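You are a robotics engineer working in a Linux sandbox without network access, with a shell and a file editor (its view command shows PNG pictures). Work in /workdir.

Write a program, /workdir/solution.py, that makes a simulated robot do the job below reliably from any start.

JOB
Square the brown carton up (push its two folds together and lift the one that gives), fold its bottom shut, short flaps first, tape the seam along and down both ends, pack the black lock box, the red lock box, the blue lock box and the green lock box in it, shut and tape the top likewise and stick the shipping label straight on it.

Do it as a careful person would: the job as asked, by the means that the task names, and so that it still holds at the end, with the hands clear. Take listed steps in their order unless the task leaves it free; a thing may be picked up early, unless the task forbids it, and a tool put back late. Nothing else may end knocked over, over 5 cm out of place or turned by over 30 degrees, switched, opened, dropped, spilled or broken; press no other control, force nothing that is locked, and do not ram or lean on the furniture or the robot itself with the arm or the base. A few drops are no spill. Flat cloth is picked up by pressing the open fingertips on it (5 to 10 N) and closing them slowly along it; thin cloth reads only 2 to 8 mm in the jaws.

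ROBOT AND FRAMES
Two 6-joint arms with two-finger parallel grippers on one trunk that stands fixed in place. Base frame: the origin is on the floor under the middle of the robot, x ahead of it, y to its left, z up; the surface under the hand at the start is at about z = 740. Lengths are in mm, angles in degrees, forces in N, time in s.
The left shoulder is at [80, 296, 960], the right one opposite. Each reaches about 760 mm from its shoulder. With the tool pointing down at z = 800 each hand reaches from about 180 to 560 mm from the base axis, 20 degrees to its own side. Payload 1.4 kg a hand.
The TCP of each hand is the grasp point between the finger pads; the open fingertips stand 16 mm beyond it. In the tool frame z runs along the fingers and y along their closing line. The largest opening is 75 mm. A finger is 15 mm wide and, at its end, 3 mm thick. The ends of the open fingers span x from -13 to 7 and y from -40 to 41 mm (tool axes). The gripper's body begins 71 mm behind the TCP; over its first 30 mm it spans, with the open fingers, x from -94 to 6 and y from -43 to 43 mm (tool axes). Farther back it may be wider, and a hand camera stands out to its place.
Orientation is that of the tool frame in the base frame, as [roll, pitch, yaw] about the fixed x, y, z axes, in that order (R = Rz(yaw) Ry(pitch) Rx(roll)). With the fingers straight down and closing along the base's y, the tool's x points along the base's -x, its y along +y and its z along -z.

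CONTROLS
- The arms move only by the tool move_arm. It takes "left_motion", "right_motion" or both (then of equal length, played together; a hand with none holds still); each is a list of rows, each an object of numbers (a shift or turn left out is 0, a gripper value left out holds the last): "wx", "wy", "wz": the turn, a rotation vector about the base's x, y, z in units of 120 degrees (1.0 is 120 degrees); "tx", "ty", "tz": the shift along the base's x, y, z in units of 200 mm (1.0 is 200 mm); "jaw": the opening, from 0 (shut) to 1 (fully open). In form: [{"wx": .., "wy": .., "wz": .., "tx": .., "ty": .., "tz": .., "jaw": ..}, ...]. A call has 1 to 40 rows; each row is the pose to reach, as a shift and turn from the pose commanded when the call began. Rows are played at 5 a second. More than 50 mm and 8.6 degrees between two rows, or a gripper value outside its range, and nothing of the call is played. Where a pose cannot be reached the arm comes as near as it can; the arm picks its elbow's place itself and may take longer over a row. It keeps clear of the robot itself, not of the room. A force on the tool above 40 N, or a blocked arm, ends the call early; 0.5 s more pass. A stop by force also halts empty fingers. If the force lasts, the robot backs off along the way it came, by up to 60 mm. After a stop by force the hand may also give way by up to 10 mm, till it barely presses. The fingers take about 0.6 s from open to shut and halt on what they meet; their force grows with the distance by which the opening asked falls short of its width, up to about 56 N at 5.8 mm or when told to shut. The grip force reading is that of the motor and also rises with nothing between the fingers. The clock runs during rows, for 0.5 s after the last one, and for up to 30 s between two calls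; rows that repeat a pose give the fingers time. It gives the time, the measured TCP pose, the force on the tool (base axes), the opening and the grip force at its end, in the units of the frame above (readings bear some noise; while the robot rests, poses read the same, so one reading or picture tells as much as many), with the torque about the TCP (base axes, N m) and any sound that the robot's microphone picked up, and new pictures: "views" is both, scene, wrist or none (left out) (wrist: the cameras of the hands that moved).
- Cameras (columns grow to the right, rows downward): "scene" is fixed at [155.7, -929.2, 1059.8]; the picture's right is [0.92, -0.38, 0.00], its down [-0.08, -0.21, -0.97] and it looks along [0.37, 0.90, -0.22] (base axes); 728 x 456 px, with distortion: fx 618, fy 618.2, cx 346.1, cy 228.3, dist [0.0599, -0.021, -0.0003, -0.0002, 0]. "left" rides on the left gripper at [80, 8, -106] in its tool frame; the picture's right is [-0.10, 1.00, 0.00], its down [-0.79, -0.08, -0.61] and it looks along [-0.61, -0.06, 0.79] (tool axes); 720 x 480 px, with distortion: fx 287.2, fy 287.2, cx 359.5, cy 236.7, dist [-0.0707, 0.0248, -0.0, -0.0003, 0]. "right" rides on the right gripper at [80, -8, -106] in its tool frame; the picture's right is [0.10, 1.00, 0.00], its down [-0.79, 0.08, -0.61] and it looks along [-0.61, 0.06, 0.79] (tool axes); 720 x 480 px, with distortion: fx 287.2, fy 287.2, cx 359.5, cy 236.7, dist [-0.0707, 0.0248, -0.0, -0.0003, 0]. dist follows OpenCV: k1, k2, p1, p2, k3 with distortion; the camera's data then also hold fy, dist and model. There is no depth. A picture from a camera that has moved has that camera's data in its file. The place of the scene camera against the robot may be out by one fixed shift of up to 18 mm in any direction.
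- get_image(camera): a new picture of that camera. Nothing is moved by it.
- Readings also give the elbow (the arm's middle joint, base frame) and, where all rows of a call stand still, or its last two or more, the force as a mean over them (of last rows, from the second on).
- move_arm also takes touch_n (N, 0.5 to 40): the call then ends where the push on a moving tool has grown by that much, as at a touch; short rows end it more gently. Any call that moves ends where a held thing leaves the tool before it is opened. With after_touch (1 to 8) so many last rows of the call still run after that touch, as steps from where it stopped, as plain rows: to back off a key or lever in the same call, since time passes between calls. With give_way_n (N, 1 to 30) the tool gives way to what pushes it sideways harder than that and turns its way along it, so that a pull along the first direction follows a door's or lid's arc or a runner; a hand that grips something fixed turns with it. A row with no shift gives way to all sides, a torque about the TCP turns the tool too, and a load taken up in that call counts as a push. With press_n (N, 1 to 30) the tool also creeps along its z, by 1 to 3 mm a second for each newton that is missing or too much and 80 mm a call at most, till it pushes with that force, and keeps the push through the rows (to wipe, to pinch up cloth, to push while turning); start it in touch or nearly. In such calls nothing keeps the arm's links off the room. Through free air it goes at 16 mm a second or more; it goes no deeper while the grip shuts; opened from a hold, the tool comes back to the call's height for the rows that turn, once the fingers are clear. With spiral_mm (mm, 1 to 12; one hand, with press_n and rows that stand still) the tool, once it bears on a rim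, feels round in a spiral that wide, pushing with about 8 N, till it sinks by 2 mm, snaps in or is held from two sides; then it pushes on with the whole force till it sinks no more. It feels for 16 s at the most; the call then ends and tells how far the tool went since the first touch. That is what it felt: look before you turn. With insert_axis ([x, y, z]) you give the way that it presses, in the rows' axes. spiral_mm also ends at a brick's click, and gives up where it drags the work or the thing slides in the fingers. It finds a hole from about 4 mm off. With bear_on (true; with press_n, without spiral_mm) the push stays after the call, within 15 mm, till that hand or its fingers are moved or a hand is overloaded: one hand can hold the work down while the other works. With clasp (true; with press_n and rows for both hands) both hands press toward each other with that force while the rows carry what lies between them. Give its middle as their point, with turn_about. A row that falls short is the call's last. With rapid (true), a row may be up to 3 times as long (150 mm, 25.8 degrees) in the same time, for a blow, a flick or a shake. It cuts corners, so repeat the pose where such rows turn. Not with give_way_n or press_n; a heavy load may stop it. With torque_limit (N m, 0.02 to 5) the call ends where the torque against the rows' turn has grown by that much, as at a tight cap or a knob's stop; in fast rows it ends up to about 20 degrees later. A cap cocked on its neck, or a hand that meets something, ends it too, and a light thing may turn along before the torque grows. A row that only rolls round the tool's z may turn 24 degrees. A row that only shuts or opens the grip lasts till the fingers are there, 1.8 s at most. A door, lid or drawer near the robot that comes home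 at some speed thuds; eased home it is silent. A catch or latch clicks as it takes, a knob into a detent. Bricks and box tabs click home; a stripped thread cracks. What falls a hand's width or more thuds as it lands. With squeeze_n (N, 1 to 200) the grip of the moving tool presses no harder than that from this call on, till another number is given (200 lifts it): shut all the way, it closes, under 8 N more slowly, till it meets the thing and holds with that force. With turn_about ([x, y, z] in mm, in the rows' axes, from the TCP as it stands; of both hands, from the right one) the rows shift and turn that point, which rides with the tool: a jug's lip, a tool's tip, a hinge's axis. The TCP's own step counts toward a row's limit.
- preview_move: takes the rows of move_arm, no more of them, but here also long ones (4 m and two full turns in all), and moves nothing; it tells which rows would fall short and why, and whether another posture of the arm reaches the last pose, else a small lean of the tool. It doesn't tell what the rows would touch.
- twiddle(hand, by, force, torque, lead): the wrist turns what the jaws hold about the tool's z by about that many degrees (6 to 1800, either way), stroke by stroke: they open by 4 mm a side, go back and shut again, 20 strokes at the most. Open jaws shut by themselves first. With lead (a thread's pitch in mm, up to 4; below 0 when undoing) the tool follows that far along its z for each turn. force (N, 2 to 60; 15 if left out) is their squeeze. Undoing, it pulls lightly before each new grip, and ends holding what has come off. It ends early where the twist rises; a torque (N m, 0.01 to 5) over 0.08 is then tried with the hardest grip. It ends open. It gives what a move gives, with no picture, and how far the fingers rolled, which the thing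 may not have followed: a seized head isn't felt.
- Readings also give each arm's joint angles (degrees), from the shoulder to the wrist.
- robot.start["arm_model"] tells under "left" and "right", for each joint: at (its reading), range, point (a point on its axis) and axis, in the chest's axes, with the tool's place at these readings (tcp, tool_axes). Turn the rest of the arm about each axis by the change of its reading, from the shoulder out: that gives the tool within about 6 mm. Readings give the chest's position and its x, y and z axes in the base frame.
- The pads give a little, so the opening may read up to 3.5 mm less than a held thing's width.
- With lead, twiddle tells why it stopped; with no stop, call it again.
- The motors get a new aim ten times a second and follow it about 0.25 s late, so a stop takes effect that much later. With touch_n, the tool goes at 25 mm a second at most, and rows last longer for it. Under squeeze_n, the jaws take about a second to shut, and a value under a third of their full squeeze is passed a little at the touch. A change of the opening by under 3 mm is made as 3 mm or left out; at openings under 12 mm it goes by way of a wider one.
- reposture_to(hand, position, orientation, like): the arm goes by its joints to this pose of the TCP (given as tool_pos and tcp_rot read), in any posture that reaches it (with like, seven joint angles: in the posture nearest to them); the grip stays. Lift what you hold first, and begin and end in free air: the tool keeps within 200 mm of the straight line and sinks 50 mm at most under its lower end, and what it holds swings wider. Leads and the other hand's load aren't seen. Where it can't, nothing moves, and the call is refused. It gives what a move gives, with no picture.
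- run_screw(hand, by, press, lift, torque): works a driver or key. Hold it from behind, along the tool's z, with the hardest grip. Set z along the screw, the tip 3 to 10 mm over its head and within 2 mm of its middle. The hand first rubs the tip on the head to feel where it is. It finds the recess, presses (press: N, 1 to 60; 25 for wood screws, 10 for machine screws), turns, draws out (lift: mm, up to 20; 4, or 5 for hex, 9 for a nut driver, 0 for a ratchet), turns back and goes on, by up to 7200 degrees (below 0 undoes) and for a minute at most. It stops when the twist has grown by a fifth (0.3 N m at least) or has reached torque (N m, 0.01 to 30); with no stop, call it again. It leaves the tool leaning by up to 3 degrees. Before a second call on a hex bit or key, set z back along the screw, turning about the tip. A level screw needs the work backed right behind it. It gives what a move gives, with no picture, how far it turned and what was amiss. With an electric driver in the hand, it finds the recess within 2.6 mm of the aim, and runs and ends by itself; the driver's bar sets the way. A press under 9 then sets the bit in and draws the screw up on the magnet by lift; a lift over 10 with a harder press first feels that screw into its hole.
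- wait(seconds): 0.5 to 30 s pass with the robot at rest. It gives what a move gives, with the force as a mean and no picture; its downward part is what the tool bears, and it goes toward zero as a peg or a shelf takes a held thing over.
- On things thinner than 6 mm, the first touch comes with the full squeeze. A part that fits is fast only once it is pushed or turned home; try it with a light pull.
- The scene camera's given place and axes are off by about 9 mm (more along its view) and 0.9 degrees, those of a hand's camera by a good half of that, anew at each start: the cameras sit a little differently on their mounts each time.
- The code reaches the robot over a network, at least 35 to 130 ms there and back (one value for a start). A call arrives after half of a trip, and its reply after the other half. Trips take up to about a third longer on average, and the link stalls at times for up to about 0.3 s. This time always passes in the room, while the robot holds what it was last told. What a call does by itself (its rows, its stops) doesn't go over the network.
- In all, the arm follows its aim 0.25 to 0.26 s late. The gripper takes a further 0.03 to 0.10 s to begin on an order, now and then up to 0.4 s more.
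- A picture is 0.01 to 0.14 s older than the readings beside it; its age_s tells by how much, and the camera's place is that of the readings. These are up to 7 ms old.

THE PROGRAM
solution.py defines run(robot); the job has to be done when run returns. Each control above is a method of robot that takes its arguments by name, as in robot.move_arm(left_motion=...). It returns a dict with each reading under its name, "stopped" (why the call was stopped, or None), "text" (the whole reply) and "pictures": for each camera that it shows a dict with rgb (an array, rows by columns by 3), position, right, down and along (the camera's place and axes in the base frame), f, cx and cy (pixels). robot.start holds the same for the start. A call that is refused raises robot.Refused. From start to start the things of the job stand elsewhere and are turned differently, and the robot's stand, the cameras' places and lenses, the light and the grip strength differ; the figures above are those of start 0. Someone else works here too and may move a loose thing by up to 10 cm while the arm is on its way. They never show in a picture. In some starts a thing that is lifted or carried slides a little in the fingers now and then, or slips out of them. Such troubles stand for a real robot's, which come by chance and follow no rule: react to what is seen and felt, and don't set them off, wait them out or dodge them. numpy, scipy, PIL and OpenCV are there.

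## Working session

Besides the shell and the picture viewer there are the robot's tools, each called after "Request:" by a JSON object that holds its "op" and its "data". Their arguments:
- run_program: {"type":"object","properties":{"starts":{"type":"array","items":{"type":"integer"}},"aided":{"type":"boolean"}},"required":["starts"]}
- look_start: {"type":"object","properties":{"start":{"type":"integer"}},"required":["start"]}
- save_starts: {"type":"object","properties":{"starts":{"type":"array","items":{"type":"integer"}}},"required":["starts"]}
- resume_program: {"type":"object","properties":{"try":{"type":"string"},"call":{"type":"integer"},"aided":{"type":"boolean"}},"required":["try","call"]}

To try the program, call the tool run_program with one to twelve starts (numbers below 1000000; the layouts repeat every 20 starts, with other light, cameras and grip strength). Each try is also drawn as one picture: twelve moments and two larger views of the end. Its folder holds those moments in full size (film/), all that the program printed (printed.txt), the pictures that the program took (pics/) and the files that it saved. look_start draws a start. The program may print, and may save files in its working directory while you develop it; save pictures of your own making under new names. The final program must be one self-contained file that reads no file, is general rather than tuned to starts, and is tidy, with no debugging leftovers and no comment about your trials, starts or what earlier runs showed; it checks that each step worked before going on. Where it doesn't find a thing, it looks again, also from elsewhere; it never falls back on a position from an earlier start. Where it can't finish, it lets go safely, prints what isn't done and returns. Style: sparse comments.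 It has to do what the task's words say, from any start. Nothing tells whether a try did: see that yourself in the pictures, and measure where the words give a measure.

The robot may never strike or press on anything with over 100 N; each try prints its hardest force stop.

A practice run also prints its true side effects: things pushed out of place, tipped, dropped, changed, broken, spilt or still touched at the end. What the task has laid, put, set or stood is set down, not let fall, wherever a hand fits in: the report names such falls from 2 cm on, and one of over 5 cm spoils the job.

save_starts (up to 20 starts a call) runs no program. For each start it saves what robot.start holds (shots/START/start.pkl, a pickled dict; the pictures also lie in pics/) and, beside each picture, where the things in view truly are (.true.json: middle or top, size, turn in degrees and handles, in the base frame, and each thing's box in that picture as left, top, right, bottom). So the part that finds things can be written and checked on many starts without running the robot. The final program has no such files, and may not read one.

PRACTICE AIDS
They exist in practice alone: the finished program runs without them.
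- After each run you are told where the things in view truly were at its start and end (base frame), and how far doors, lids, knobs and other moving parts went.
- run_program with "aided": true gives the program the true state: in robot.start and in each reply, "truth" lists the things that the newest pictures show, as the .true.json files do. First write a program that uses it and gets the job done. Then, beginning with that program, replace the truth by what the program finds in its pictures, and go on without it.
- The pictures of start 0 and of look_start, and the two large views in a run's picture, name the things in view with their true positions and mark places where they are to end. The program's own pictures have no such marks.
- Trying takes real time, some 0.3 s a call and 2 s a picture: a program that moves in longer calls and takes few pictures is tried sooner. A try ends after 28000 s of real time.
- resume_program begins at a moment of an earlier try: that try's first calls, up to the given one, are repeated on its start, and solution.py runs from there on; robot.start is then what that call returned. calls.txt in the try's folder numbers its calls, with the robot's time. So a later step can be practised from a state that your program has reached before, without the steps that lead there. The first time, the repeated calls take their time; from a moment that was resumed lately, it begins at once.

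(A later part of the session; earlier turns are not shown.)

```bash
cd /workdir/dev; cat gun.py fold.py
```

```text
ROLLER, GUN_MASS = np.array([148., -53.5, 30.]), .44
GUN_BALLS = np.array([[35 + 38 * np.cos(a), 7 + 38 * np.sin(a), z, 18] for a in np.arange(0, 6.2, .63) for z in (17, 43)] +
                     [[x, -19, 29, 20] for x in (-135, -105, -75, -45)] +
                     [[x, y, z, 13] for x, y in ((148, -53.5), (126, -37), (104, -25)) for z in (13, 30, 47)])


def gun_on(S, along, up, lean):
    """The gun with its roller's axle at a place over the seam S, leaning forward from the upright."""
    along, up, lean = np.broadcast_arrays(along, up, np.asarray(lean, float))
    return S @ pose(np.stack([along, 0 * along, up], -1), turn(Y, lean) @ np.array([[0, -1, 0], [0, 0, 1], [-1, 0, 0.]])) @ pose(-ROLLER)


class GunJob(Job):
    def put_gun(self, F):
        self.gun = F
        self.blocks['gun roll'] = block(F, [-19, -47, 0], [89, 61, 58])
        self.blocks['gun handle'] = block(F, [-153, -31, 0], [0, -7, 48])
        self.blocks['gun head'] = block(F, [60, -64, 0], [154, -20, 58])

    def take_gun(self, grip):
        arm, T = self.right, self.gun @ grip
        self.travel(right=T @ pose(-65 * Z), jaw={'right': 50})
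        self.go(right=T, speed=70, hold=1)
        self.stay('right', jaw={'right': 0}, hold=4, squeeze_n=200)
        self.grip = grip
        arm.held = np.c_[apply(inv(grip), GUN_BALLS[:, :3]), GUN_BALLS[:, 3]]
        arm.load = (6, apply(inv(grip), [20, -8, 28]), GUN_MASS)
        arm.point = apply(inv(grip), ROLLER)
        for name in [n for n in self.blocks if n.startswith('gun')]:
            del self.blocks[name]
        self.go(right=shifted(T, 35 * Z), speed=60, hold=1)

    def lay_gun(self, F):
        arm, T = self.right, F @ self.grip
        self.travel(right=shifted(T, 35 * Z))
        self.go(right=T, speed=40)
        arm.held, arm.load, arm.point = np.zeros((0, 4)), None, TIP
        self.stay('right', hold=1)
        self.stay('right', jaw={'right': 50}, hold=2)
        self.go(right=T @ pose(-65 * Z), speed=100)
        self.put_gun(F)

    def look(self, h, target, toward, distance=(150, 190, 230), most=60, skip=(), **options):
        """Takes a picture of a point, from as near to the wanted direction as there is room."""
        s, rng = SIDE[h], np.random.default_rng(0)
        mount = pose([80, 8 * s, -106], axes([-.61, -.06 * s, .79], x=[-.1 * s, 1, 0])) @ pose(R=turn(X, 20))
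        off = rng.normal(0, 1, (3000, 3)) * rng.uniform(0, most / 2, (3000, 1))
        far = rng.choice(distance, 3000)
        R = turn(off) @ axes(-unit(toward), x=np.cross(toward, [.3, .5, .8])) @ turn(Z, rng.uniform(0, 360, 3000))
        T = pose(target - R[:, :, 2] * far[:, None], R) @ inv(mount)
        bonus = -np.degrees(np.arccos(np.clip(-R[:, :, 2] @ unit(toward), -1, 1))) / 2 - far / 20 - apart(T, self.arms[h].goal)[1] / 30
        found = self.ranked(h, T[:, None], skip, None, bonus, False, count=30)
        if not found:
            raise Failed(f'no place for the {h} camera')
        self.travel(**{h: T[found[0][1]]}, skip=skip, hold=2, views='wrist', **options)
        return self.view(h)

    def roll(self, s, z, lean, force, normal=None, speed=35, **options):
        """One step of the gun's roller along the seam. Contact corrects the surface's place, the readings correct the drift."""
        S = self.seam
        self.go(left=self.left.goal, right=gun_on(S @ pose(self.bias + self.trim), s, z, lean) @ self.grip, speed=speed, spin=15, hold=1,
                rows=int(1.5 * abs(force[0] - self.right.push @ S[:3, 0]) + .5 * abs(force[2] - self.right.push[2])),
                push={'right': S[:3, :3] @ force, 'left': -.45 * force[0] * S[:3, 0] - 18 * Z}, **options)
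        err = apply(inv(S), self.right.tip) - [s, 0, z] - self.bias
        if normal is not None:
            self.bias = self.bias + normal * (err @ normal)
            err -= normal * (err @ normal)
        self.trim = np.clip(self.trim - .6 * err, -20, 20)
        self.state(self.count, s, z, lean, 'F', self.right.exerted() @ S[:3, :3], 'err', err, 'bias', self.bias, 'trim', self.trim)

    def steady(self, rights):
        """The left fingertips press the carton down beside the seam, clear of these poses of the right hand."""
        along, azimuth, tilt, roll = combinations([65, 80], np.arange(220, 330, 15), [30, 40, 50, 60], np.arange(0, 360, 30))
        T = tip_at(apply(self.seam, np.c_[along, 0 * along - 53, 0 * along]), facing(azimuth, tilt, 0, roll))
        ways = shifted(T[:, None], np.array([30, 0])[:, None] * Z)
        score, i = np.array(self.ranked('left', ways, ('carton inside', 'carton flap', 'carton wall'), 0, -tilt / 10, count=400)).T
        i = i.astype(int)
        gap = np.min([self.arm_gap(T[i], right[None], (0, None)) for right in rights], 0)
        k = np.argmax(np.minimum(gap, 12) + score / 3)
        print('steady', gap[k], score[k], along[i[k]], azimuth[i[k]], tilt[i[k]], roll[i[k]])
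        self.go(left=shifted(self.left.goal, 25 * Z), push={'left': 0 * Z}, speed=50)
        self.travel(left=ways[i[k], 0], jaw={'left': 0})
        self.go(left=shifted(T[i[k]], 2 * Z), speed=50)
        self.go(left=T[i[k]], speed=5, push={'left': -14 * Z})
        self.state(self.count, 'steady', self.left.exerted(), apply(inv(self.seam), self.left.tip))

    def tape(self):
        self.seam = self.carton @ pose((TALL / 2 + 2) * Z, turn(Z, 90))
        self.bias, self.trim = np.zeros(3), np.zeros(3)
        self.travel(right=gun_on(self.seam, -160, -60, 0) @ self.grip)
        self.roll(-138, -65, 0, 0 * X)
        self.roll(-127, -65, 0, 1.5 * X, X)
        for z, f in ((-65, 4), (-45, 4), (-45, 5), (-25, 5), (-25, 6), (-4, 6)):
            self.roll(-125, z, 0, f * X, X)
        self.roll(-126, -2, 1, 0 * X)
        self.roll(-122, 19, 2, 0 * X)
        self.roll(-98, 19, 4, 0 * X)
        self.roll(-96, 13, 5, -2 * Z, Z)
        for s in (-96, -75, -50, -20):
            self.roll(s, 12, np.interp(s, [-100, -15], [5, 12]), -6 * Z, Z)
        self.steady(gun_on(self.seam, [60, 105, 130, 125, 125, 128.], [12, 12, 12, -20, -70, -70.], [25, 38, 42, 46, 46, 36]) @ self.grip)
        for s in (15, 45, 75, 108):
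            self.roll(s, 12, np.interp(s, [-15, 105], [12, 40]), -6 * Z, Z)
        self.roll(113, 14, 42, 0 * X)
        self.roll(133, 12, 44, 0 * X)
        self.roll(133, -6, 46, 0 * X)
        self.roll(126, -6, 47, -1.5 * X, X)
        for z, f in ((-6, 6), (-25, 6), (-25, 5), (-48, 5), (-48, 4), (-70, 4)):
            self.roll(125, z, 47, -f * X, X)
        for s, lean in ((125, 41), (126, 36), (128, 31)):
            self.roll(s, -70, lean, -4 * X)
            if 'snap' in str(self.reply.get('heard')):
                break
        self.roll(135, -70, lean, 0 * X)
        self.go(right=gun_on(self.seam, [160, 160], [-60, 40], [38, 25]) @ self.grip)
        self.go(left=self.above('left', 30), push={'left': 0 * Z}, speed=60)


SHORT_STEPS = np.array([-22, -22, 0, 20, 35, 50, 70, 90, 105, 118])
LONG_STEPS = np.array([-15, -15, 0, 15, 30, 44, 58, 74, 90])
PINCH_STEPS = np.array([0, 15, 27, 38, 45, 52])
FOOT = np.array([-52, 0, -16.5])
SHORT_FLAPS = ('carton inside', 'carton flap 090', 'carton flap 270')


class FoldJob(GunJob):
    def set_flaps(self, *flaps):
        self.put_carton(self.carton, flaps, self.below)

    def flap_ways(self, side, angles, along):
        """Ways of pushing a flap through these angles with the shut fingertips, and how good each is."""
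        inward, sideways, roll, change = combinations(np.arange(-40, 41, 10), np.arange(-45, 46, 15), np.arange(0, 360, 30), [0, .5])
        lean = 1 - change[:, None] * np.clip(angles / angles[-1], 0, 1)
        R = turn(Y, inward[:, None] * lean) @ turn(X, sideways[:, None] * lean) @ (DOWN @ turn(Z, roll))[:, None]
        ways = self.on_flap(side, angles, along, self.carton[:3, :3] @ turn(Z, side) @ R)
        ways[:, 0, 2, 3] += 45
        self.info = np.c_[inward, sideways, roll, change]
        return ways, -np.abs(inward - 25 + angles[2]) / 6 - np.abs(sideways) / 15

    def foot_ways(self, side):
        """Ways of pressing both short flaps down with the long edge of the fingers, leaving room for one long flap."""
        lean, way_round, skew, x = combinations(np.arange(-40, 41, 10), [90, -90], [-20, -10, 0, 10, 20], [-10, -20, -30])
        R = turn(Y, lean) @ turn(Z, way_round + skew) @ DOWN @ turn(Y, 34)
        feet = self.carton @ pose(R=turn(Z, side)) @ tip_at(x[:, None] * X + (TALL / 2 - 8) * Z, R, FOOT)
        self.info = np.c_[lean, way_round, skew, x]
        return shifted(feet[:, None], np.array([95, 45, 0, 0, 0, 0, 30, 95])[:, None] * Z), -np.abs(lean) / 10 - np.abs(skew) / 10

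    def pinch_ways(self, side):
        """Ways of taking a flap by a corner, turning it inward and letting it go."""
        end, y, swing, roll = combinations([1, -1], [70, 80, 90, 98], np.arange(30, 81, 10), [90, -90])
        grips = pose(np.c_[0 * y, end * y, 0 * y + 56], turn(X, -end * swing) @ DOWN @ turn(Z, roll))
        ways = self.carton @ flap_pose(side, np.r_[0, PINCH_STEPS, PINCH_STEPS[2]]) @ grips[:, None]
        ways[:, [0, -1]] = ways[:, [0, -1]] @ pose(-65 * Z)
        self.info = np.c_[end, y, swing, roll]
        return ways, -np.abs(y - 80) / 10

    def plan_long(self):
        options = []
        for side in (0, 180):
            ways, bonus = self.pinch_ways(side); wi = self.info
            feet, ease = self.foot_ways(side); fi = self.info
            self.set_flaps(-5, 98, -5, 98)
            ranks = {'left': self.ranked('left', ways, ('carton inside', f'carton flap {side:03}'), 4, bonus, most=6, count=80)}
            self.set_flaps(*np.roll([42, 90, -10, 90], side // 90))
            ranks['right'] = self.ranked('right', feet, SHORT_FLAPS, 0, ease, most=8, count=40)
            score, i, j = self.pair({'right': feet, 'left': ways[:, [0, 1, 1, 2, 3, 4, 4, 4]]}, ranks)
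            if i is not None:
                options.append((score, side, ways[i], feet[j], wi[i], fi[j]))
        self.set_flaps(0, 70, 0, 70)
        return sorted(options, key=lambda o: -o[0])

    def plan_pair(self, sides, angles, alongs):
        options, skip = [], ('carton inside', *(f'carton flap {side:03}' for side in sides))
        for order in (sides, sides[::-1]):
            for along in alongs:
                paths, ranks, info = {}, {}, {}
                for h, side in zip(HANDS, order):
                    paths[h], bonus = self.flap_ways(side, angles, along if side == sides[0] else -along)
                    ranks[h] = self.ranked(h, paths[h], skip, 0, bonus, count=60)
                score, i, j = self.pair(paths, ranks)
                if i is not None:
                    options.append((score, dict(zip(HANDS, order)), {'left': paths['left'][i], 'right': paths['right'][j]}, along, self.info[i], self.info[j]))
        return sorted(options, key=lambda o: -o[0])

    def bear(self, side, angle, force, drag=0.):
        """A force across a flap, with a share along it that presses the carton on the table."""
        return -force * (self.carton @ flap_pose(side, angle))[:3, :3] @ [1, 0, drag]

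    def push_pair(self, sides, angles, forces, alongs=(0,)):
        """Two fingertips push opposite flaps over, so that their forces on the carton cancel."""
        self.park(*HANDS)
        self.locate()
        options = self.plan_pair(sides, angles, alongs)
        if not options:
            raise Failed('no room to fold the flaps')
        score, sides, ways = options[0][:3]
        print(score, sides, *options[0][3:])
        at = lambda k: {h: ways[h][k] for h in HANDS}
        self.travel(**at(0), jaw={h: 0 for h in HANDS})
        self.go(**at(1), speed=80)
        self.go(**at(2), speed=40)
        for k, force in enumerate(forces, 3):
            self.go(**at(k), speed=45, push={h: self.bear(sides[h], angles[k], force) for h in HANDS}, hold=1 + 15 * (k == len(angles) - 1))
            self.state(self.count, angles[k], self.left.exerted(), self.right.exerted())
        back = np.flatnonzero(angles >= .45 * angles[-1])[::-1]
        self.go(**at(back), speed=70, push={h: 0 * Z for h in HANDS})
        self.go(**{h: self.above(h, 60) for h in HANDS})
        self.state(self.count, 'free')

    def fold_short(self):
        self.push_pair((90, 270), SHORT_STEPS, (4.5, 4.5, 4.5, 3.5, 2.5, 2.5, 2.5))
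        self.set_flaps(0, 70, 0, 70)

    def fold_long(self):
        self.park(*HANDS)
        self.locate()
        options = self.plan_long()
        if not options:
            raise Failed('no room to fold the long flaps')
        score, side, pinch, foot = options[0][:4]
        print(score, side, *options[0][4:])
        self.travel(left=pinch[0], right=foot[0], jaw={'right': 0, 'left': 30})
        self.right.point = FOOT
        self.go(left=pinch[1], right=foot[1], speed=60)
        self.go(left=pinch[1], right=foot[2], speed=40, push={'right': -4 * Z}, jaw={'left': 0}, squeeze_n=30, hold=2)
        self.state(self.count, 'foot', self.right.exerted())
        self.go(left=pinch[2:5], spin=20, push={'left': -3 * Z}, hold=1)
        self.go(right=foot[-1], speed=80, push={'right': 0 * Z})
        self.right.point = TIP
        self.go(left=pinch[5:7], spin=20)
        self.state(self.count, 'turned')
        other = 180 - side
        self.set_flaps(*np.roll([PINCH_STEPS[-1], 88, 0, 88], side // 90))
        ways, bonus = zip(*[self.flap_ways(other, LONG_STEPS, along * (1 - other / 90)) for along in (-35, -20, -5)])
        ways, bonus = np.concatenate(ways), np.concatenate([b + 2 * k for k, b in enumerate(bonus)])
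        found = self.ranked('right', ways, SHORT_FLAPS + (f'carton flap {other:03}', f'carton wall {other}'), 0, bonus, False, 8, 60)
        if not found:
            raise Failed('no room to fold the last flap')
        way = ways[found[0][1]]
        print(found[0], self.info[found[0][1] % len(self.info)], found[0][1] // len(self.info))
        self.travel(right=way[0])
        self.go(right=way[1], speed=80)
        self.go(right=way[2], speed=40)
        for k, j in zip(range(3, len(way)), (6, 6, 5, 4, 3, 3)):
            force = self.bear(other, LONG_STEPS[k], 6)
            self.go(left=pinch[j], right=way[k], speed=45, spin=25, push={'right': force, 'left': -force * [1, 1, 0] - 2 * Z}, hold=1)
            self.state(self.count, LONG_STEPS[k], self.left.exerted(), self.right.exerted())
        self.stay('left', push={'left': 0 * Z})
        self.stay('left', jaw={'left': 26}, hold=2)
        self.go(left=pinch[7], speed=60)
        self.state(self.count, 'let go')
        self.set_flaps(*np.roll([28, 90, 90, 90], side // 90))
        self.hold_shut(side)
        self.go(right=self.above('right', 60), push={'right': 0 * Z})
        self.state(self.count, 'held', self.left.exerted())

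    def hold_shut(self, side, angles=np.array([10, 10, 28, 45, 60, 75, 90]), width=40):
        """The left hand presses the last flap down and holds both, a finger on either side of the seam."""
        self.locate()
        tilt, way_round, y = combinations(np.arange(0, 56, 5), [90, -90], [50, 60, 70, 80, 90])
        R = self.carton[:3, :3] @ turn(-X, tilt) @ turn(Z, way_round) @ DOWN
        tips = apply(self.carton @ flap_pose(side, angles), [3.5, 0, 55]) - (width / 2 + 1.5) * self.carton[:3, :3] @ heading(side)
        tips[0, 2] += 45
        ways = tip_at(tips + y[:, None, None] * self.carton[:3, 1], R[:, None], [0, 0, 15])
        found = self.ranked('left', ways, ('carton inside', 'carton flap', 'carton wall'), width, -np.abs(tilt - 30) / 10 - y / 4, False)
        if not found:
            raise Failed('no room to hold the flaps shut')
        i = found[0][1]
        print(found[0], tilt[i], way_round[i], y[i])
        self.travel(left=ways[i, 0], jaw={'left': width})
        self.go(left=ways[i, 1:3], speed=60)
        for k, force in enumerate((3.5, 6, 6.5), 3):
            self.go(left=ways[i, k], speed=45, push={'left': self.bear(side, angles[k], force)})
            self.state(self.count, self.left.exerted())
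        self.go(left=ways[i, -1], speed=30, push={'left': -15 * Z}, hold=2, views='scene')
        self.set_flaps(90, 90, 90, 90)
```

```bash
cd /workdir/dev; cat pack.py rig.py
```

```text
TIP_CORNERS = np.array([[x, y, 16.] for x in (-7, 6.5) for y in (-3, 3)])


BOX = np.array([95., 56., 36.])
BOX_BALLS = np.array([[x, y, 18, 18] for x in (-30, 0, 30) for y in (-10, 10)] +
                     [[x, y, z, 5] for x in (-43, 0, 43) for y in (-23.5, 23.5) for z in (5, 31)])
COLOURS = ('black', 'red', 'blue', 'green')
SLOTS = ((False, -1), (False, 1), (True, -1), (True, 1))


def box_grip(lean, offset, way_round=0, depth=17):
    """The tool in a box's frame, its fingers on the long sides."""
    lean, offset, way_round, depth = np.broadcast_arrays(lean, offset, way_round, depth)
    return pose(R=turn(Z, way_round)) @ tip_at(np.stack([offset, 0 * offset, BOX[2] - depth], -1), turn(-Y, lean) @ axes(-Z, x=X))


class PackJob(FoldJob):
    def lay_down(self, goal, force=11., pivot=np.array([-48., 0, 0])):
        """Lifts the standing carton between two fingertips, so that it swings over, and lays it down with its open end near."""
        K = self.carton
        first, last = K @ pose(pivot), goal @ pose([-pivot[0], 0, -pivot[2]], turn(Y, 90))
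        path = blend(first, last, [0, .3, .4, 1, 1])
        path[1:-1, 2, 3] = TABLE + np.array([160, 182, 140])
        azimuth, tilt, roll = combinations(np.arange(-60, 61, 15), np.arange(30, 59, 7), np.arange(0, 360, 15))
        ways, ranks, points = {}, {}, {}
        for h, s in SIDE.items():
            R = facing(azimuth - 90 * s, tilt, 0, roll)
            depth = s * R[:, 1] @ TIP_CORNERS.T
            points[h], depth = TIP_CORNERS[depth.argmin(1)], np.sort(depth, 1)
            holds = tip_at(s * LONG / 2 * Y, R, points[h])
            ways[h] = path[[0, 0, 1, 2, 3, 4, 4]] @ shifted(holds[:, None], s * np.array([25, 0, 0, 0, 0, 0, 25])[:, None] * Y)
            body = hand_balls(h, 0)
            off = s * apply(holds[:, None], body[:, :3])[..., 1] - body[:, 3] - LONG / 2
            free = np.flatnonzero((off > .1 * (16 - body[:, 2]) - 4).all(1))
            bonus = 6 * np.minimum(depth[:, 1] - depth[:, 0], 1.5) - np.abs(azimuth) / 20
            ranks[h] = [(score, free[i]) for score, i in self.ranked(h, ways[h][free], 'carton', 0, bonus[free], count=40)]
        score, *chosen = self.pair(ways, ranks)
        if chosen[0] is None:
            raise Failed('no hold to turn the carton over by')
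        print('lay', score, [(azimuth[i], tilt[i], roll[i]) for i in chosen], [r[0] for r in ranks.values()])
        at = lambda k: {h: ways[h][i, k] for h, i in zip(HANDS, chosen)}
        inward = lambda F, n: {h: -n * s * F[:3, 1] for h, s in SIDE.items()}
        self.travel(**at(0), jaw={h: 0 for h in HANDS})
        for h, i in zip(HANDS, chosen):
            self.arms[h].point = points[h][i]
        self.go(**at(1), speed=25)
        self.go(**at(1), rows=8, push=inward(first, force), hold=1)
        self.go(**at([2, 3]), speed=25, push=inward(path[2], force), hold=8)
        self.go(**at([4, 5]), speed=30, push=inward(last, force))
        self.go(**at(5), rows=6, push=inward(last, 0))
        self.go(**at(6), speed=50)
        self.state()
        self.left.point = self.right.point = TIP
        self.put_carton(goal, (0, 0, 0, 0), 4)

    def put_box(self, colour, B):
        self.boxes[colour] = B
        self.blocks[colour] = block(B, [-BOX[0] / 2, -BOX[1] / 2, 0], BOX * [.5, .5, 1])

    def over(self, T):
        """Short ways down to these tool poses."""
        return np.stack([shifted(T @ pose(-35 * Z), 25 * Z), shifted(T, 24 * Z), T], -3)

    def take_box(self, h, colour, grip, side=0):
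        arm = self.arms[h]
        askew = pose(18 * Z, turn(X, side)) @ pose(-18 * Z)
        way = self.over(self.boxes[colour] @ askew @ grip)
        self.travel(**{h: way[0]}, jaw={h: 75}, hold=1)
        self.go(**{h: way[1:]}, speed=60, hold=1)
        self.stay(h, jaw={h: 0}, hold=4, squeeze_n=20)
        del self.blocks[colour]
        arm.held = np.c_[apply(inv(grip), BOX_BALLS[:, :3]), BOX_BALLS[:, 3]]
        self.go(**{h: way[1::-1]}, speed=70, hold=1)
        self.show_box(h, colour, grip)

    def show_box(self, h, colour, grip):
        t = self.truth().get(colour + ' lock box', {})
        B = self.arms[h].now @ inv(grip)
        print('  ', self.count, colour, self.arms[h].width, t.get('centre'), t.get('yaw'), t.get('tilt'), 'model', apply(B, 18 * Z), round(bearing(B[:3, 0])), self.arms[h].exerted())

    def move_box(self, colour, places):
        """Sets a box down at one of these places, the earlier the better."""
        lean, offset, way_round, side = combinations(np.arange(-60, 61, 10), [-20, 0, 20], [0, 180], [-24, -16, -8, 0, 8, 16, 24])
        grips = box_grip(lean, offset, way_round, 20)
        takes = self.over(self.boxes[colour] @ pose(18 * Z, turn(X, side)) @ pose(-18 * Z) @ grips)
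        ease = -np.abs(side) - np.abs(lean) / 15 - np.abs(offset) / 10
        options = []
        for h in HANDS:
            found = self.ranked(h, takes, (colour, 'table'), 75, ease, most=8)
            if not found:
                continue
            score, i = np.array(found[:40]).T
            k, j = combinations(np.arange(len(i)), np.arange(2 * len(places)))
            i = i.astype(int)[k]
            puts = self.over(places[j // 2] @ pose(R=turn(Z, 180. * (j % 2))) @ grips[i])
            options += [(s, h, i[n], puts[n]) for s, n in self.ranked(h, puts, (colour, 'table'), 70, score[k] - j / 12, count=20)[:1]]
        if not options:
            raise Failed(f'no way to move the {colour} box')
        score, h, i, put = max(options, key=lambda o: o[0])
        print('move', colour, h, score, lean[i], offset[i], side[i], put[-1, :3, 3])
        self.take_box(h, colour, grips[i], side[i])
        self.travel(**{h: put[0]})
        self.go(**{h: put[1:]}, speed=50, hold=1)
        self.show_box(h, colour, grips[i])
        self.stay(h, jaw={h: 72}, hold=2)
        self.arms[h].held = np.zeros((0, 4))
        self.go(**{h: put[1::-1]}, speed=80)
        self.put_box(colour, put[-1] @ inv(grips[i]))

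    def inside(self, x, y, z, tilt, yaw):
        """A box in the carton, by its middle and that middle's height over the table."""
        x, y, z, tilt, yaw = np.broadcast_arrays(x, y, z - TALL / 2 - self.below, tilt, yaw)
        return self.carton @ pose(np.stack([x, y, z], -1), turn(-Y, tilt) @ turn(Z, yaw)) @ pose(-18 * Z)

    def slot_ways(self, far, end):
        """The right hand's grips and ways that lower a box into one end of the carton, best first."""
        found = []
        tilt, entry, skew, way_round, y = (a[:, None] for a in combinations([12, 16, 20] if far else [0, 4, 8], [0, 10, 20], [-5, 0, 5], [90, -90], [30, 42]))
        share = np.array([0, .2, .5, 1, 1])
        B = self.inside(share * (29 if far else tilt - 10), end * (y + (55 - y) * share), np.array([190, 150, 110, 75, 31]), entry + (tilt - entry) * share, way_round + skew)
        for lean, offset in zip(*combinations([-15, -5, 5, 10, 15, 25], [-24, -12, 0, 12, 24])):
            grip = box_grip(lean, offset)
            self.right.held = np.c_[apply(inv(grip), BOX_BALLS[:, :3]), BOX_BALLS[:, 3]]
            bonus = -np.abs(tilt / 4 - 3 * far) - np.abs(skew) / 2 - abs(offset) / 12
            found += [(score, grip, B[i] @ grip, (lean, offset, *(a[i, 0] for a in (tilt, entry, skew, way_round, y))))
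                      for score, i in self.ranked('right', B @ grip, ('carton inside', 'table'), 64, bonus[:, 0], most=8, count=10)[:1]]
        self.right.held = np.zeros((0, 4))
        return sorted(found, key=lambda f: -f[0])

    def draw_near(self, end):
        """The shut fingers draw the box at this end to the near wall."""
        held = inv(self.carton) @ self.right.goal
        tilt, y = (a[:, None] for a in combinations([4, 8, 12, 16], [-10, 0, 10, 20]))
        x, y, z = np.broadcast_arrays([38, 38, -10, -4], apply(held, TIP)[1] + end * y, np.array([65, 31, 31, 65]) - TALL / 2 - self.below)
        ways = self.carton @ tip_at(np.stack([x, y, z], -1), turn(-Y, tilt) @ held[:3, :3])
        found = self.ranked('right', ways, 'carton inside', 0, -np.abs(y[:, 0] - 55 * end) / 10, most=8)
        print('draw', found[:1])
        if found:
            self.go(right=ways[found[0][1], 0], jaw={'right': 0}, hold=2)
            self.go(right=ways[found[0][1], 1:], speed=50)

    def free_places(self, colour, grip):
        """Places on the table at which the right hand can take a box with this grip."""
        x, y, yaw = combinations(np.arange(290, 520, 30), np.arange(-60, 250, 30), np.arange(0, 360, 20))
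        B = pose(np.c_[x, y, 0 * x + TABLE], turn(Z, yaw))
        P = apply(B[:, None], BOX_BALLS[:6, :3])
        room = np.min([block_gap(P, BOX_BALLS[:6, 3], *b) for name, b in self.blocks.items() if name not in ('table', colour)], 0)
        B, room = B[room > 22], room[room > 22]
        return B[[i for score, i in self.ranked('right', self.over(B @ grip), (colour, 'table'), 75, np.minimum(room, 50) / 10)[:120:2]]]

    def pack(self, colour, slot):
        for attempt in range(3):
            self.locate()
            self.find_box(colour)
            options = self.slot_ways(*slot)
            if not options:
                raise Failed('no way into the carton')
            options = [o for o in options if o[0] > options[0][0] - 4]
            print(colour, [(round(o[0]), o[3]) for o in options])
            grips = pose(R=turn(Z, [0, 180.]))[:, None] @ np.array([o[1] for o in options])
            found = self.ranked('right', self.over(self.boxes[colour] @ grips.reshape(-1, 4, 4)), (colour, 'table'), 75, np.tile([o[0] for o in options], 2), most=10)
            if found:
                break
            self.move_box(colour, self.free_places(colour, options[0][1]))
        else:
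            raise Failed(f'the {colour} box cannot be taken')
        twin, i = divmod(found[0][1], len(options))
        grip, way = options[i][1:3]
        self.boxes[colour] = self.boxes[colour] @ pose(R=turn(Z, 180. * twin))
        self.park('left')
        self.take_box('right', colour, grip)
        self.travel(right=way[0])
        self.show_box('right', colour, grip)
        self.go(right=way[1:4], speed=70, spin=25)
        self.go(right=way[4], speed=40, hold=1)
        self.show_box('right', colour, grip)
        self.stay('right', jaw={'right': 63}, hold=2)
        self.right.held = np.zeros((0, 4))
        self.go(right=way[3], speed=90)
        if not slot[0]:
            self.draw_near(slot[1])
        self.go(right=way[2::-1], speed=90, views='wrist')
        self.show_box('right', colour, grip)
        self.state()


import pickle, time, copy, threading, os
np.set_printoptions(precision=1, suppress=True, linewidth=200, legacy='1.25')
_out = open('out.txt', 'a', buffering=1)
_print = print
LIMIT = [400]


def _watch():
    while time.process_time() < LIMIT[0]:
        time.sleep(5)
    _print('watchdog', flush=True)
    os._exit(3)


threading.Thread(target=_watch, daemon=True).start()


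def print(*a, **k):
    _print(*a, file=_out)


class Dev:
    """Logging and resuming."""
    quiet = False

    def resume(self, src=None, cal=None):
        self.log, self.shots = [], {}
        if src and os.path.exists(f'/workdir/runs/{src}/log2.pkl'):
            self.log = [l for l in pickle.load(open(f'/workdir/runs/{src}/log2.pkl', 'rb')) if l['reply']['time'] <= self.reply['time'] + .01]
            for h in HANDS:
                self.arms[h].__dict__.update(copy.deepcopy(self.log[-1]['arms'][h]))
            self.__dict__.update(copy.deepcopy(self.log[-1].get('memo', {})))
            self.count = self.log[-1]['n']
            if 'seen' not in self.__dict__:
                self.seen = pickle.load(open(f'/workdir/runs/{src}/seen.pkl', 'rb'))
        elif src:
            old = [l for l in pickle.load(open(f'/workdir/runs/{src}/log.pkl', 'rb')) if l[2]['time'] <= self.reply['time'] + .01]
            self.count = old[-1][0]
            for h in HANDS:
                arm = self.arms[h]
                arm.aim = old[-1][1][h]
                arm.lead = ik(h, arm.aim)[0] - arm.q
        else:
            self.count = 0
        if cal:
            for h, p in pickle.load(open(f'/workdir/dev/{cal}.pkl', 'rb')).items():
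                self.arms[h].par = p
        Body.take(self, self.reply)
        self.blocks.update(FURNITURE)
        self.t0 = time.time()
        print('resumed', self.count, self.reply['time'])
        return self

    def take(self, reply):
        before = {h: self.arms[h].read for h in HANDS}
        Body.take(self, reply)
        self.count += 1
        self.__dict__.setdefault('seen', {}).update({t['name']: t for t in reply.get('truth', [])})
        extra = [k + ': ' + str(v) for k, v in reply.items() if v and not any(s in k for s in (
            'tool_pos', 'tcp_rot', 'force', 'torque', 'width', 'joint', 'elbow', 'chest', 'text', 'time', 'truth', 'pictures'))]
        s = f"#{self.count} t={reply['time']} ({time.time() - self.t0:.0f})"
        for h, a in self.arms.items():
            if apart(before[h], a.read)[0] > .25 or np.any(a.push):
                p = apply(a.now, a.point)
                s += f" | {h[0]} {p} err {p - apply(a.goal, a.point)} F {a.exerted()} w {a.width}"
        if not self.quiet or extra:
            print(s, *extra)
        memo = {k: v for k, v in self.__dict__.items() if k in getattr(self, 'MEMO', ())}
        self.log.append({'n': self.count, 'arms': {h: copy.deepcopy(a.__dict__) for h, a in self.arms.items()}, 'memo': copy.deepcopy(memo),
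                         'reply': {k: v for k, v in reply.items() if k not in ('pictures', 'text')}})
        for h in reply.get('pictures') or {}:
            if h in HANDS:
                self.shots[self.count, h] = {k: v for k, v in self.view(h).__dict__.items() if k not in ('rgb', 'free')} | {'width': self.arms[h].width}
                cv2.imwrite(f'c{self.count:03d}_{h}.png', reply['pictures'][h]['rgb'][..., 2::-1])
            else:
                cv2.imwrite(f'c{self.count:03d}_{h}.png', reply['pictures'][h]['rgb'][..., 2::-1])

    def save(self):
        pickle.dump(self.log, open('log2.pkl', 'wb'))
        pickle.dump(self.shots, open('shots.pkl', 'wb'))

    def truth(self):
        return {t['name'].replace('brown carton ', ''): t for t in self.reply.get('truth', [])}

    def carton_true(self, end='bottom'):
        T, P, Q = self.truth(), [], []
        s = 1 if end == 'bottom' else -1
        for n, t in T.items():
            w = n.split()
            if n == 'brown carton':
                P.append([-76.5, 0, 0]); Q.append(t['centre'])
            elif 'pivot' in t and w[0] in ('front', 'back', 'left', 'right'):
                c = {'front': [-76.5, 0, 46], 'back': [76.5, 0, 46], 'left': [0, 111.5, 42], 'right': [0, -111.5, 42]}[w[0]]
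                P.append([c[0], c[1], c[2] * {'wall': 0, 'bottom': 1, 'top': -1}[w[1]]]); Q.append(t['centre' if w[1] == 'wall' else 'pivot'])
        if len(P) < 3:
            return None
        P, Q = np.array(P, float) * [s, 1, s], np.array(Q, float)
        R = Rotation.align_vectors(Q - Q.mean(0), P - P.mean(0))[0].as_matrix()
        return pose(Q.mean(0) - R @ P.mean(0), R)

    def state(self, *a):
        T, K = self.truth(), self.carton_true()
        print('    ', *a, K is not None and f"K {K[:3, 3]} yaw {bearing(K[:3, 1]) - 90:.1f}" + (f" z {K[:3, 2].round(2).tolist()}" if abs(K[2, 2]) < .9995 else ''),
              *[''.join(w[0] for w in k.split()[:2]) + '=' + str(round(t['now'])) for k, t in sorted(T.items()) if 'now' in t and (abs(t['now']) > 2.5 and k not in ('back wall', 'left wall'))])


def looking(hand, eye, at, up=None):
    """Tool pose that puts the camera at eye, looking at a point, with the picture's top toward up."""
    s = SIDE[hand]
    mount = pose([80, 8 * s, -106], axes([-.61, -.06 * s, .79], x=[-.1 * s, 1, 0]))
    d = unit(np.subtract(at, eye))
    up = np.array([60, 300 * s, 0]) - np.multiply(eye, [1, 1, 0]) - 300 * Z if up is None else np.asarray(up, float)
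    return pose(eye, axes(d, y=-up)) @ inv(mount)


class Rig(Dev, PackJob):
    MEMO = ("seam", "bias", "trim", "end", "grip", "flaps", "below", 'carton', 'blocks', 'gun', 'boxes', 'label', 'notes', 'start', 'seen')

    def things(self, start=None):
        T = pickle.load(open('/workdir/dev/layouts.pkl', 'rb'))[start % 20] if start is not None else self.seen
        for n, t in T.items():
            F = pose([*t['centre'][:2], TABLE], turn(Z, t['yaw'])) if 'yaw' in t and 'centre' in t else None
            if 'lock box' in n and 'goal' not in n:
                self.blocks[n] = block(F, [-48, -28, 0], [48, 28, 36])
            elif 'leaflet' in n:
                self.blocks['leaflet'] = block(F, [-t['size'][0] / 2, -t['size'][1] / 2, 0], [t['size'][0] / 2, t['size'][1] / 2, 270])
            elif 'shipping label' in n and 'goal' not in n:
                self.blocks['feeder'] = block(F, [-60, -57, 0], [60, 96, 77])
            elif 'gun' in n:
                self.gun = F
                self.blocks['gun roll'] = block(F, [-19, -47, 0], [89, 61, 58])
                self.blocks['gun handle'] = block(F, [-153, -31, 0], [0, -7, 48])
                self.blocks['gun head'] = block(F, [60, -64, 0], [154, -20, 58])

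    def locate(self):
        K = self.carton_true(getattr(self, 'end', 'bottom'))
        if K is not None and K[2, 2] > .9 and type(self.robot).__name__ != 'Fake':
            self.put_carton(carton_pose(*K[:2, 3], wrap(bearing(K[:3, 1]) - 90, 180), TALL / 2 + self.below), list(self.flaps.values()), self.below)

    def find_box(self, colour):
        t = self.seen[colour + ' lock box']
        self.__dict__.setdefault('boxes', {})
        self.blocks.pop(colour + ' lock box', None)
        if self.reply.get('truth') and type(self.robot).__name__ != 'Fake' or colour not in self.boxes:
            self.put_box(colour, pose([*t['centre'][:2], TABLE], turn(Z, t['yaw'])))

    def locate_lying(self):
        K = self.carton_true(self.end)
        if abs(K[2, 2]) < .2:
            self.put_carton(K if K[2, 0] > 0 else K @ pose(R=turn(Z, 180)), (0, 0, 0, 0), self.below)

    def wall_angle(self):
        return 180 - self.truth()['back wall']['now']

    def flat_frame(self):
        t = self.truth()['brown carton']
        return pose([*t['centre'][:2], TABLE], turn(Z, t['yaw'] + 90))


def run(robot):
    g = Rig(robot).resume(*SRC)
    try:
        main(g)
    except Failed as e:
        print('FAILED', e)
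    finally:
        g.save()
```

```bash
cd /workdir/dev; cat lib.py build.sh e10.py dry.py o.sh last.sh mont.py; for f in e28 e29 e31 e33; do echo "## $f"; cat $f.py; done
```

```text
import pickle, json, glob, sys, os
exec(open('/workdir/dev/core.py').read()); exec(open('/workdir/dev/vision.py').read())
np.set_printoptions(precision=1, suppress=True, linewidth=200)
def arms_of(par):
    A={h:ArmModel(h) for h in HANDS}
    for h in HANDS: A[h].par=par[h]
    return A
def load_views(f, arms=None):
    out=[]
    for d in pickle.load(open(f,'rb')):
        v=View.__new__(View); v.__dict__.update(d)
        if arms and v.hand: v.T=arms[v.hand].camera(v.read,v.told)
        out.append(v)
    return out
def truth0(s):
    T={}
    for c in ['scene','left','right']:
        for t in json.load(open(f'/workdir/shots/{s%20}/pics/000_{c}.true.json'))['things']: T[t['name']]=t
    return T
def mosaic(views,z,step=1.,lo=(50,-700),hi=(950,560)):
    G=level_grid(z,step,lo,hi); S=[v.sample(G) for v in views]
    I=np.array([np.where(m[...,None],a,np.nan) for a,m in S],np.float32)
    import warnings; warnings.simplefilter('ignore')
    return np.nan_to_num(np.nanmedian(I,0)).astype(np.uint8), G
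exec(open('/workdir/dev/space.py').read()); exec(open('/workdir/dev/motion.py').read())
def shots(run):
    out={}
    for (n,h),d in pickle.load(open(f'/workdir/runs/{run}/shots.pkl','rb')).items():
        f=f'/workdir/runs/{run}/c{n:03d}_{h}.png'
        if not os.path.exists(f): continue
        v=View.__new__(View); v.__dict__.update(d)
        v.rgb=np.ascontiguousarray(cv2.imread(f)[...,::-1]); v.free=np.full(v.rgb.shape[:2],255,np.uint8)
        v.hide(v.read,finger_hulls(d['width']),7); v.free[355:]=0
        out[n,h[0]]=v
    return out
def logs(run):
    return {l['n']:l for l in pickle.load(open(f'/workdir/runs/{run}/log2.pkl','rb'))}
def plane(v,T,xr,yr,step=.25,tick=10,label=''):
    x,y=np.meshgrid(np.arange(xr[0],xr[1],step),np.arange(yr[1],yr[0],-step))
    im=v.sample(apply(T,np.dstack([x,y,0*x])))[0][...,::-1].copy()
    o=im.copy()
    for a in range(int(np.ceil(xr[0]/tick))*tick,xr[1],tick):
        u=int((a-xr[0])/step); cv2.line(o,(u,0),(u,o.shape[0]),(255,255,0),1)
    for a in range(int(np.ceil(yr[0]/tick))*tick,yr[1],tick):
        u=int((yr[1]-a)/step); cv2.line(o,(0,u),(o.shape[1],u),(255,255,0),1)
    im=cv2.addWeighted(im,.8,o,.2,0)
    for a in range(int(np.ceil(xr[0]/tick/2))*tick*2,xr[1],tick*2): cv2.putText(im,str(a),(int((a-xr[0])/step)+1,10),0,.35,(0,255,255),1)
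    for a in range(int(np.ceil(yr[0]/tick/2))*tick*2,yr[1],tick*2): cv2.putText(im,str(a),(0,int((yr[1]-a)/step)-1),0,.35,(0,255,255),1)
    cv2.putText(im,label,(30,im.shape[0]-6),0,.5,(0,255,255),1)
    return im
def sheet(ims,cols,out='/workdir/v/m.png'):
    H=max(i.shape[0] for i in ims); W=max(i.shape[1] for i in ims)
    M=np.zeros(((len(ims)+cols-1)//cols*H,cols*W,3),np.uint8)
    for k,i in enumerate(ims):
        r,c=divmod(k,cols); M[r*H:r*H+i.shape[0],c*W:c*W+i.shape[1]]=i
    cv2.imwrite(out,M)
class NoRobot:
    start={'left_tool_pos':[317,236,955],'left_tcp_rot':[180,0,180],'right_tool_pos':[317,-99,961],'right_tcp_rot':[180,0,180]}
def model():
    b=Body(NoRobot)
    for a in b.arms.values(): a.par[:]=0; a.par[12:18]=ArmModel.MEAN[12:18]
    return b
for _f in ('job','gun','fold','pack'): exec(open(f'/workdir/dev/{_f}.py').read())
def job():
    b=PackJob(NoRobot)
    for a in b.arms.values(): a.par[:]=0; a.par[12:18]=ArmModel.MEAN[12:18]
    return b
def true_carton(l,end='bottom'):
    s=open('/workdir/dev/rig.py').read(); ns=dict(globals())
    exec('class D:\n'+s[s.index('    def truth(self)'):s.index('    def state(self')],ns)
    d=ns['D'](); d.reply=l['reply']; return d.carton_true(end)
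def draw(im,v,pts,col=(0,255,255),closed=True):
    pts=np.asarray(pts,float); pts=np.r_[pts,pts[:1]] if closed else pts
    for a,b in zip(pts[:-1],pts[1:]):
        u=v.project(np.linspace(a,b,12)); u=u[u[:,0]>-5e3]
        if len(u)>1: cv2.polylines(im,[(u*16).astype(np.int32)],False,col,1,cv2.LINE_AA,4)
def draw_carton(im,v,K,flaps=(0,0,0,0),col=(0,255,255)):
    for side,a in zip(SIDES,flaps):
        h=(LONG if side%180==0 else WIDE)/2
        draw(im,v,apply(K@flap_pose(side,a),[[0,2-h,0],[0,2-h,FLAP],[0,h-2,FLAP],[0,h-2,0]]),col)
        draw(im,v,apply(K@flap_pose(side,0),[[0,-h,0],[0,-h,-TALL],[0,h,-TALL],[0,h,0]]),col)
def draw_box(im,v,B,col=(255,0,255)):
    draw(im,v,apply(B,[[x*47.5,y*28,36] for x,y in ((1,1),(1,-1),(-1,-1),(-1,1))]),col)
#!/bin/bash
cd /workdir/dev; cat core.py vision.py space.py motion.py job.py gun.py fold.py pack.py rig.py "$@" > ../solution.py; python3 -m py_compile ../solution.py


SRC = (None, None)


def main(g):
    g.quiet = True
    views = g.survey()
    pickle.dump([v.__dict__ for v in views], open('views.pkl', 'wb'))
    pickle.dump(g.seen, open('seen.pkl', 'wb'))
    print(g.fit['fit'], len(g.fit['points']), g.fit['per view'], sorted(k for k in g.seen if 'carton' not in k))
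    g.stay('left', 'right')
# dry run of an experiment against a perfect robot: prints reach failures
import os, sys
os.makedirs('/tmp/dry', exist_ok=True); os.chdir('/tmp/dry')
open('out.txt','w').close()
exec(open('/workdir/solution.py').read())
class Fake:
    Refused = Exception
    def __init__(s):
        src = SRC[0]; n = int(sys.argv[1])
        if os.path.exists(f'/workdir/runs/{src}/log2.pkl'):
            l = [l for l in pickle.load(open(f'/workdir/runs/{src}/log2.pkl','rb')) if l['n']==n][0]; s.start = dict(l['reply']); s.aim = {h: l['arms'][h]['aim'] for h in HANDS}
        else:
            l = [l for l in pickle.load(open(f'/workdir/runs/{src}/log.pkl','rb')) if l[0]==n][0]; s.start = dict(l[2]); s.aim = dict(l[1])
        s.r = dict(s.start)
    def move_arm(s, **a):
        r = dict(s.r); r.pop('pictures', None)
        for h in HANDS:
            if h+'_motion' in a:
                row = a[h+'_motion'][-1]; A = s.aim[h]
                s.aim[h] = pose(A[:3,3]+200*np.array([row['tx'],row['ty'],row['tz']]), turn(120*np.array([row['wx'],row['wy'],row['wz']]))@A[:3,:3])
                T = fk(h, G[0].arms[h].q)
                r[h+'_tool_pos'] = list(T[:3,3]); r[h+'_tcp_rot'] = list(Rotation.from_matrix(T[:3,:3]).as_euler('xyz', degrees=True))
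                n = len(a[h+'_motion'])
        r['time'] = round(r['time']+n*.2+.6,1); r['stopped']=None
        s.r = r
        return r
G=[None]
def _view(self, h):
    s = SIDE[h]; M = self.arms[h].read @ pose([80, 8 * s, -106], axes([-.61, -.06 * s, .79], x=[-.1 * s, 1, 0]))
    v = View({'right': M[:3,0], 'down': M[:3,1], 'along': M[:3,2], 'position': M[:3,3], 'rgb': np.zeros((480,720,3),np.uint8), 'f': 287., 'cx': 360., 'cy': 237.}, h, self.arms[h].read, self.arms[h].width)
    v.T = self.arms[h].camera(v.read, v.told)
    return v
Body.view = _view
g = G[0] = Rig(Fake()).resume(*SRC)
try: main(g)
except Failed as e: print('FAILED', e)
except Exception as e:
    import traceback; print(traceback.format_exc()[-600:])
L=open('out.txt').read().splitlines()
_print('\n'.join(l[:170] for l in (L if len(sys.argv)>2 else [l for l in L if not l.startswith(('#','     '))][-25:]+L[-2:])), flush=True)
os._exit(0)
#!/bin/bash
# compact log of the last run
cd /workdir; R=$(ls -dt runs/*/ | head -1); echo $R
sed -E 's/^(#[0-9]+) t=.* (heard: .*|stopped.*)$/\1 \2/; s/bb=90 fb=90 lb=90 rb=90//; s/([0-9]\.[0-9])[0-9]{4,}/\1/g; s/ +/ /g; s/\[ /[/g; s/ \]/]/g' $R/out.txt | cut -c1-${1:-200} | awk '/^#/{printf "%s; ", $0; next}1'; tail -n 6 $R/printed.txt | cut -c1-300
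#!/bin/bash
# last.sh cols scale cam [crop]: montage of the last run's pictures and its log
cd /workdir; R=$(ls -dt runs/*/ | head -1); echo $R; cat $R/out.txt | cut -c1-250; tail -n 8 $R/printed.txt | cut -c1-300
F=$(ls $R/c[0-9]*${3:-}.png 2>/dev/null | sed "s/\$/${4:-}/"); [ -n "$F" ] && python3 dev/mont.py v/m.png ${1:-3} ${2:-0.66} $F; true
import sys, cv2, numpy as np
# mont.py out cols scale [rot] files...
out, cols, sc = sys.argv[1], int(sys.argv[2]), float(sys.argv[3])
fs = sys.argv[4:]
ims = []
for f in fs:
    crop = None
    if '@' in f:
        f, c = f.split('@'); crop = list(map(int, c.split(',')))
    im = cv2.imread(f)
    if im is None: print('missing', f); continue
    if crop: im = im[crop[1]:crop[3], crop[0]:crop[2]]
    im = cv2.resize(im, None, fx=sc, fy=sc, interpolation=cv2.INTER_CUBIC if sc > 1 else cv2.INTER_AREA)
    cv2.putText(im, f.split('/')[-1][:-4] + ' ' + (f.split('/')[-3] if f.count('/') > 1 else ''), (4, 14), 0, 0.45, (0, 255, 255), 1, cv2.LINE_AA)
    ims.append(im)
H = max(i.shape[0] for i in ims); W = max(i.shape[1] for i in ims)
rows = (len(ims) + cols - 1) // cols
M = np.zeros((rows * H, cols * W, 3), np.uint8)
for k, i in enumerate(ims):
    r, c = divmod(k, cols); M[r*H:r*H+i.shape[0], c*W:c*W+i.shape[1]] = i
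cv2.imwrite(out, M)
## e28


SRC = ('028_start0', None)


def main(g):
    g.quiet = True
    del g.blocks['carton']; g.put_carton(g.carton_true()); g.park(*HANDS)
    goal = carton_pose(425, -135, 39, TALL / 2 + FLAP)
    g.stand_up(goal)
    g.put_carton(goal)
    g.fold_short()
    g.fold_long()
    g.take_gun(pose([-66, -19, 24], facing(0, 0)))
    g.lay_gun(pose([400, -490, TABLE], turn(Z, 60)))
    g.take_gun(pose([-47, -19, 24], facing(0, 25, 0, 180)))
    g.locate()
    g.tape()
    for z, f in ((-10, 1), (-25, 1), (-25, 2), (-40, 2), (-40, 3), (-55, 3)):
        g.roll(125, z, 46, [-f, 0, 0], X, left=g.left.goal, views='both' if z == -55 else None)
    for s, lean in ((126, 38), (129, 31), (132, 24)):
        g.roll(s, -55, lean, [-3, 0, 0], left=g.left.goal, views='both')
    g.roll(160, -55, 30, [0, 0, 0], left=g.left.goal, views='both')
    g.go(left=shifted(g.left.goal, 25 * Z), push={'left': 0 * Z}, speed=50)
    g.look('left', apply(g.seam, [113, 0, -30]), g.seam[:3, :3] @ [.8, -1, .4], (190, 230, 270, 310), 100)
## e29


SRC = ('052_start0', None)


def main(g):
    g.quiet = True
    g.locate()
    g.tape()
    g.park('left')
    g.lay_gun(pose([400, -490, TABLE], turn(Z, 60)))
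    g.look('left', apply(g.seam, [113, 0, -30]), g.seam[:3, :3] @ [1, 0, .5], (150, 190, 230), 100)
    g.look('left', apply(g.seam, [113, 0, -30]), g.seam[:3, :3] @ [.5, 1, .3], (150, 190, 230), 100)
    g.look('right', apply(g.seam, [-113, 0, -30]), g.seam[:3, :3] @ [-1, 0.3, .5], (150, 190, 230), 100)
    g.look('right', apply(g.seam, [0, 0, 0]), Z, (190, 230), 100)
## e31


SRC = ('055_start0', None)


def main(g):
    g.quiet = True
    g.park(*HANDS)
    g.locate()
    g.lay_down(carton_pose(455, -115, 39))
    g.end = 'top'
    g.park(*HANDS)
## e33


SRC = ('060_start0', None)


def main(g):
    g.quiet = True
    g.locate_lying()
    goal = carton_pose(425, -135, 39, TALL / 2 + 4)
    g.stand_up(goal)
    g.put_carton(goal, (0, 0, 0, 0), 4)
    for c in COLOURS:
        g.find_box(c)
    for c, slot in zip(COLOURS, SLOTS):
        g.pack(c, slot)
    g.park(*HANDS)
```

```bash
cd /workdir; dev/build.sh e10.py; ls start0/pics; cat start0/pics/000_left.json | head -40; ls shots/0 shots/0/pics
```

```text
000_left.json
000_left.png
000_right.json
000_right.png
000_scene.json
000_scene.png
{"position": [236.9, 245.3, 1061.4], "right": [0.0969, 0.9953, -0.0085], "down": [0.7808, -0.0707, 0.6209], "along": [0.6173, -0.0668, -0.7839], "f": 287.2, "cx": 359.5, "cy": 236.7, "fy": 287.2, "dist": [-0.0707, 0.0248, -0.0, -0.0003, 0], "model": "radial", "age_s": 0.099}shots/0:
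pics
start.pkl

shots/0/pics:
000_left.json
000_left.png
000_left.true.json
000_right.json
000_right.png
000_right.true.json
000_scene.json
000_scene.png
000_scene.true.json
```

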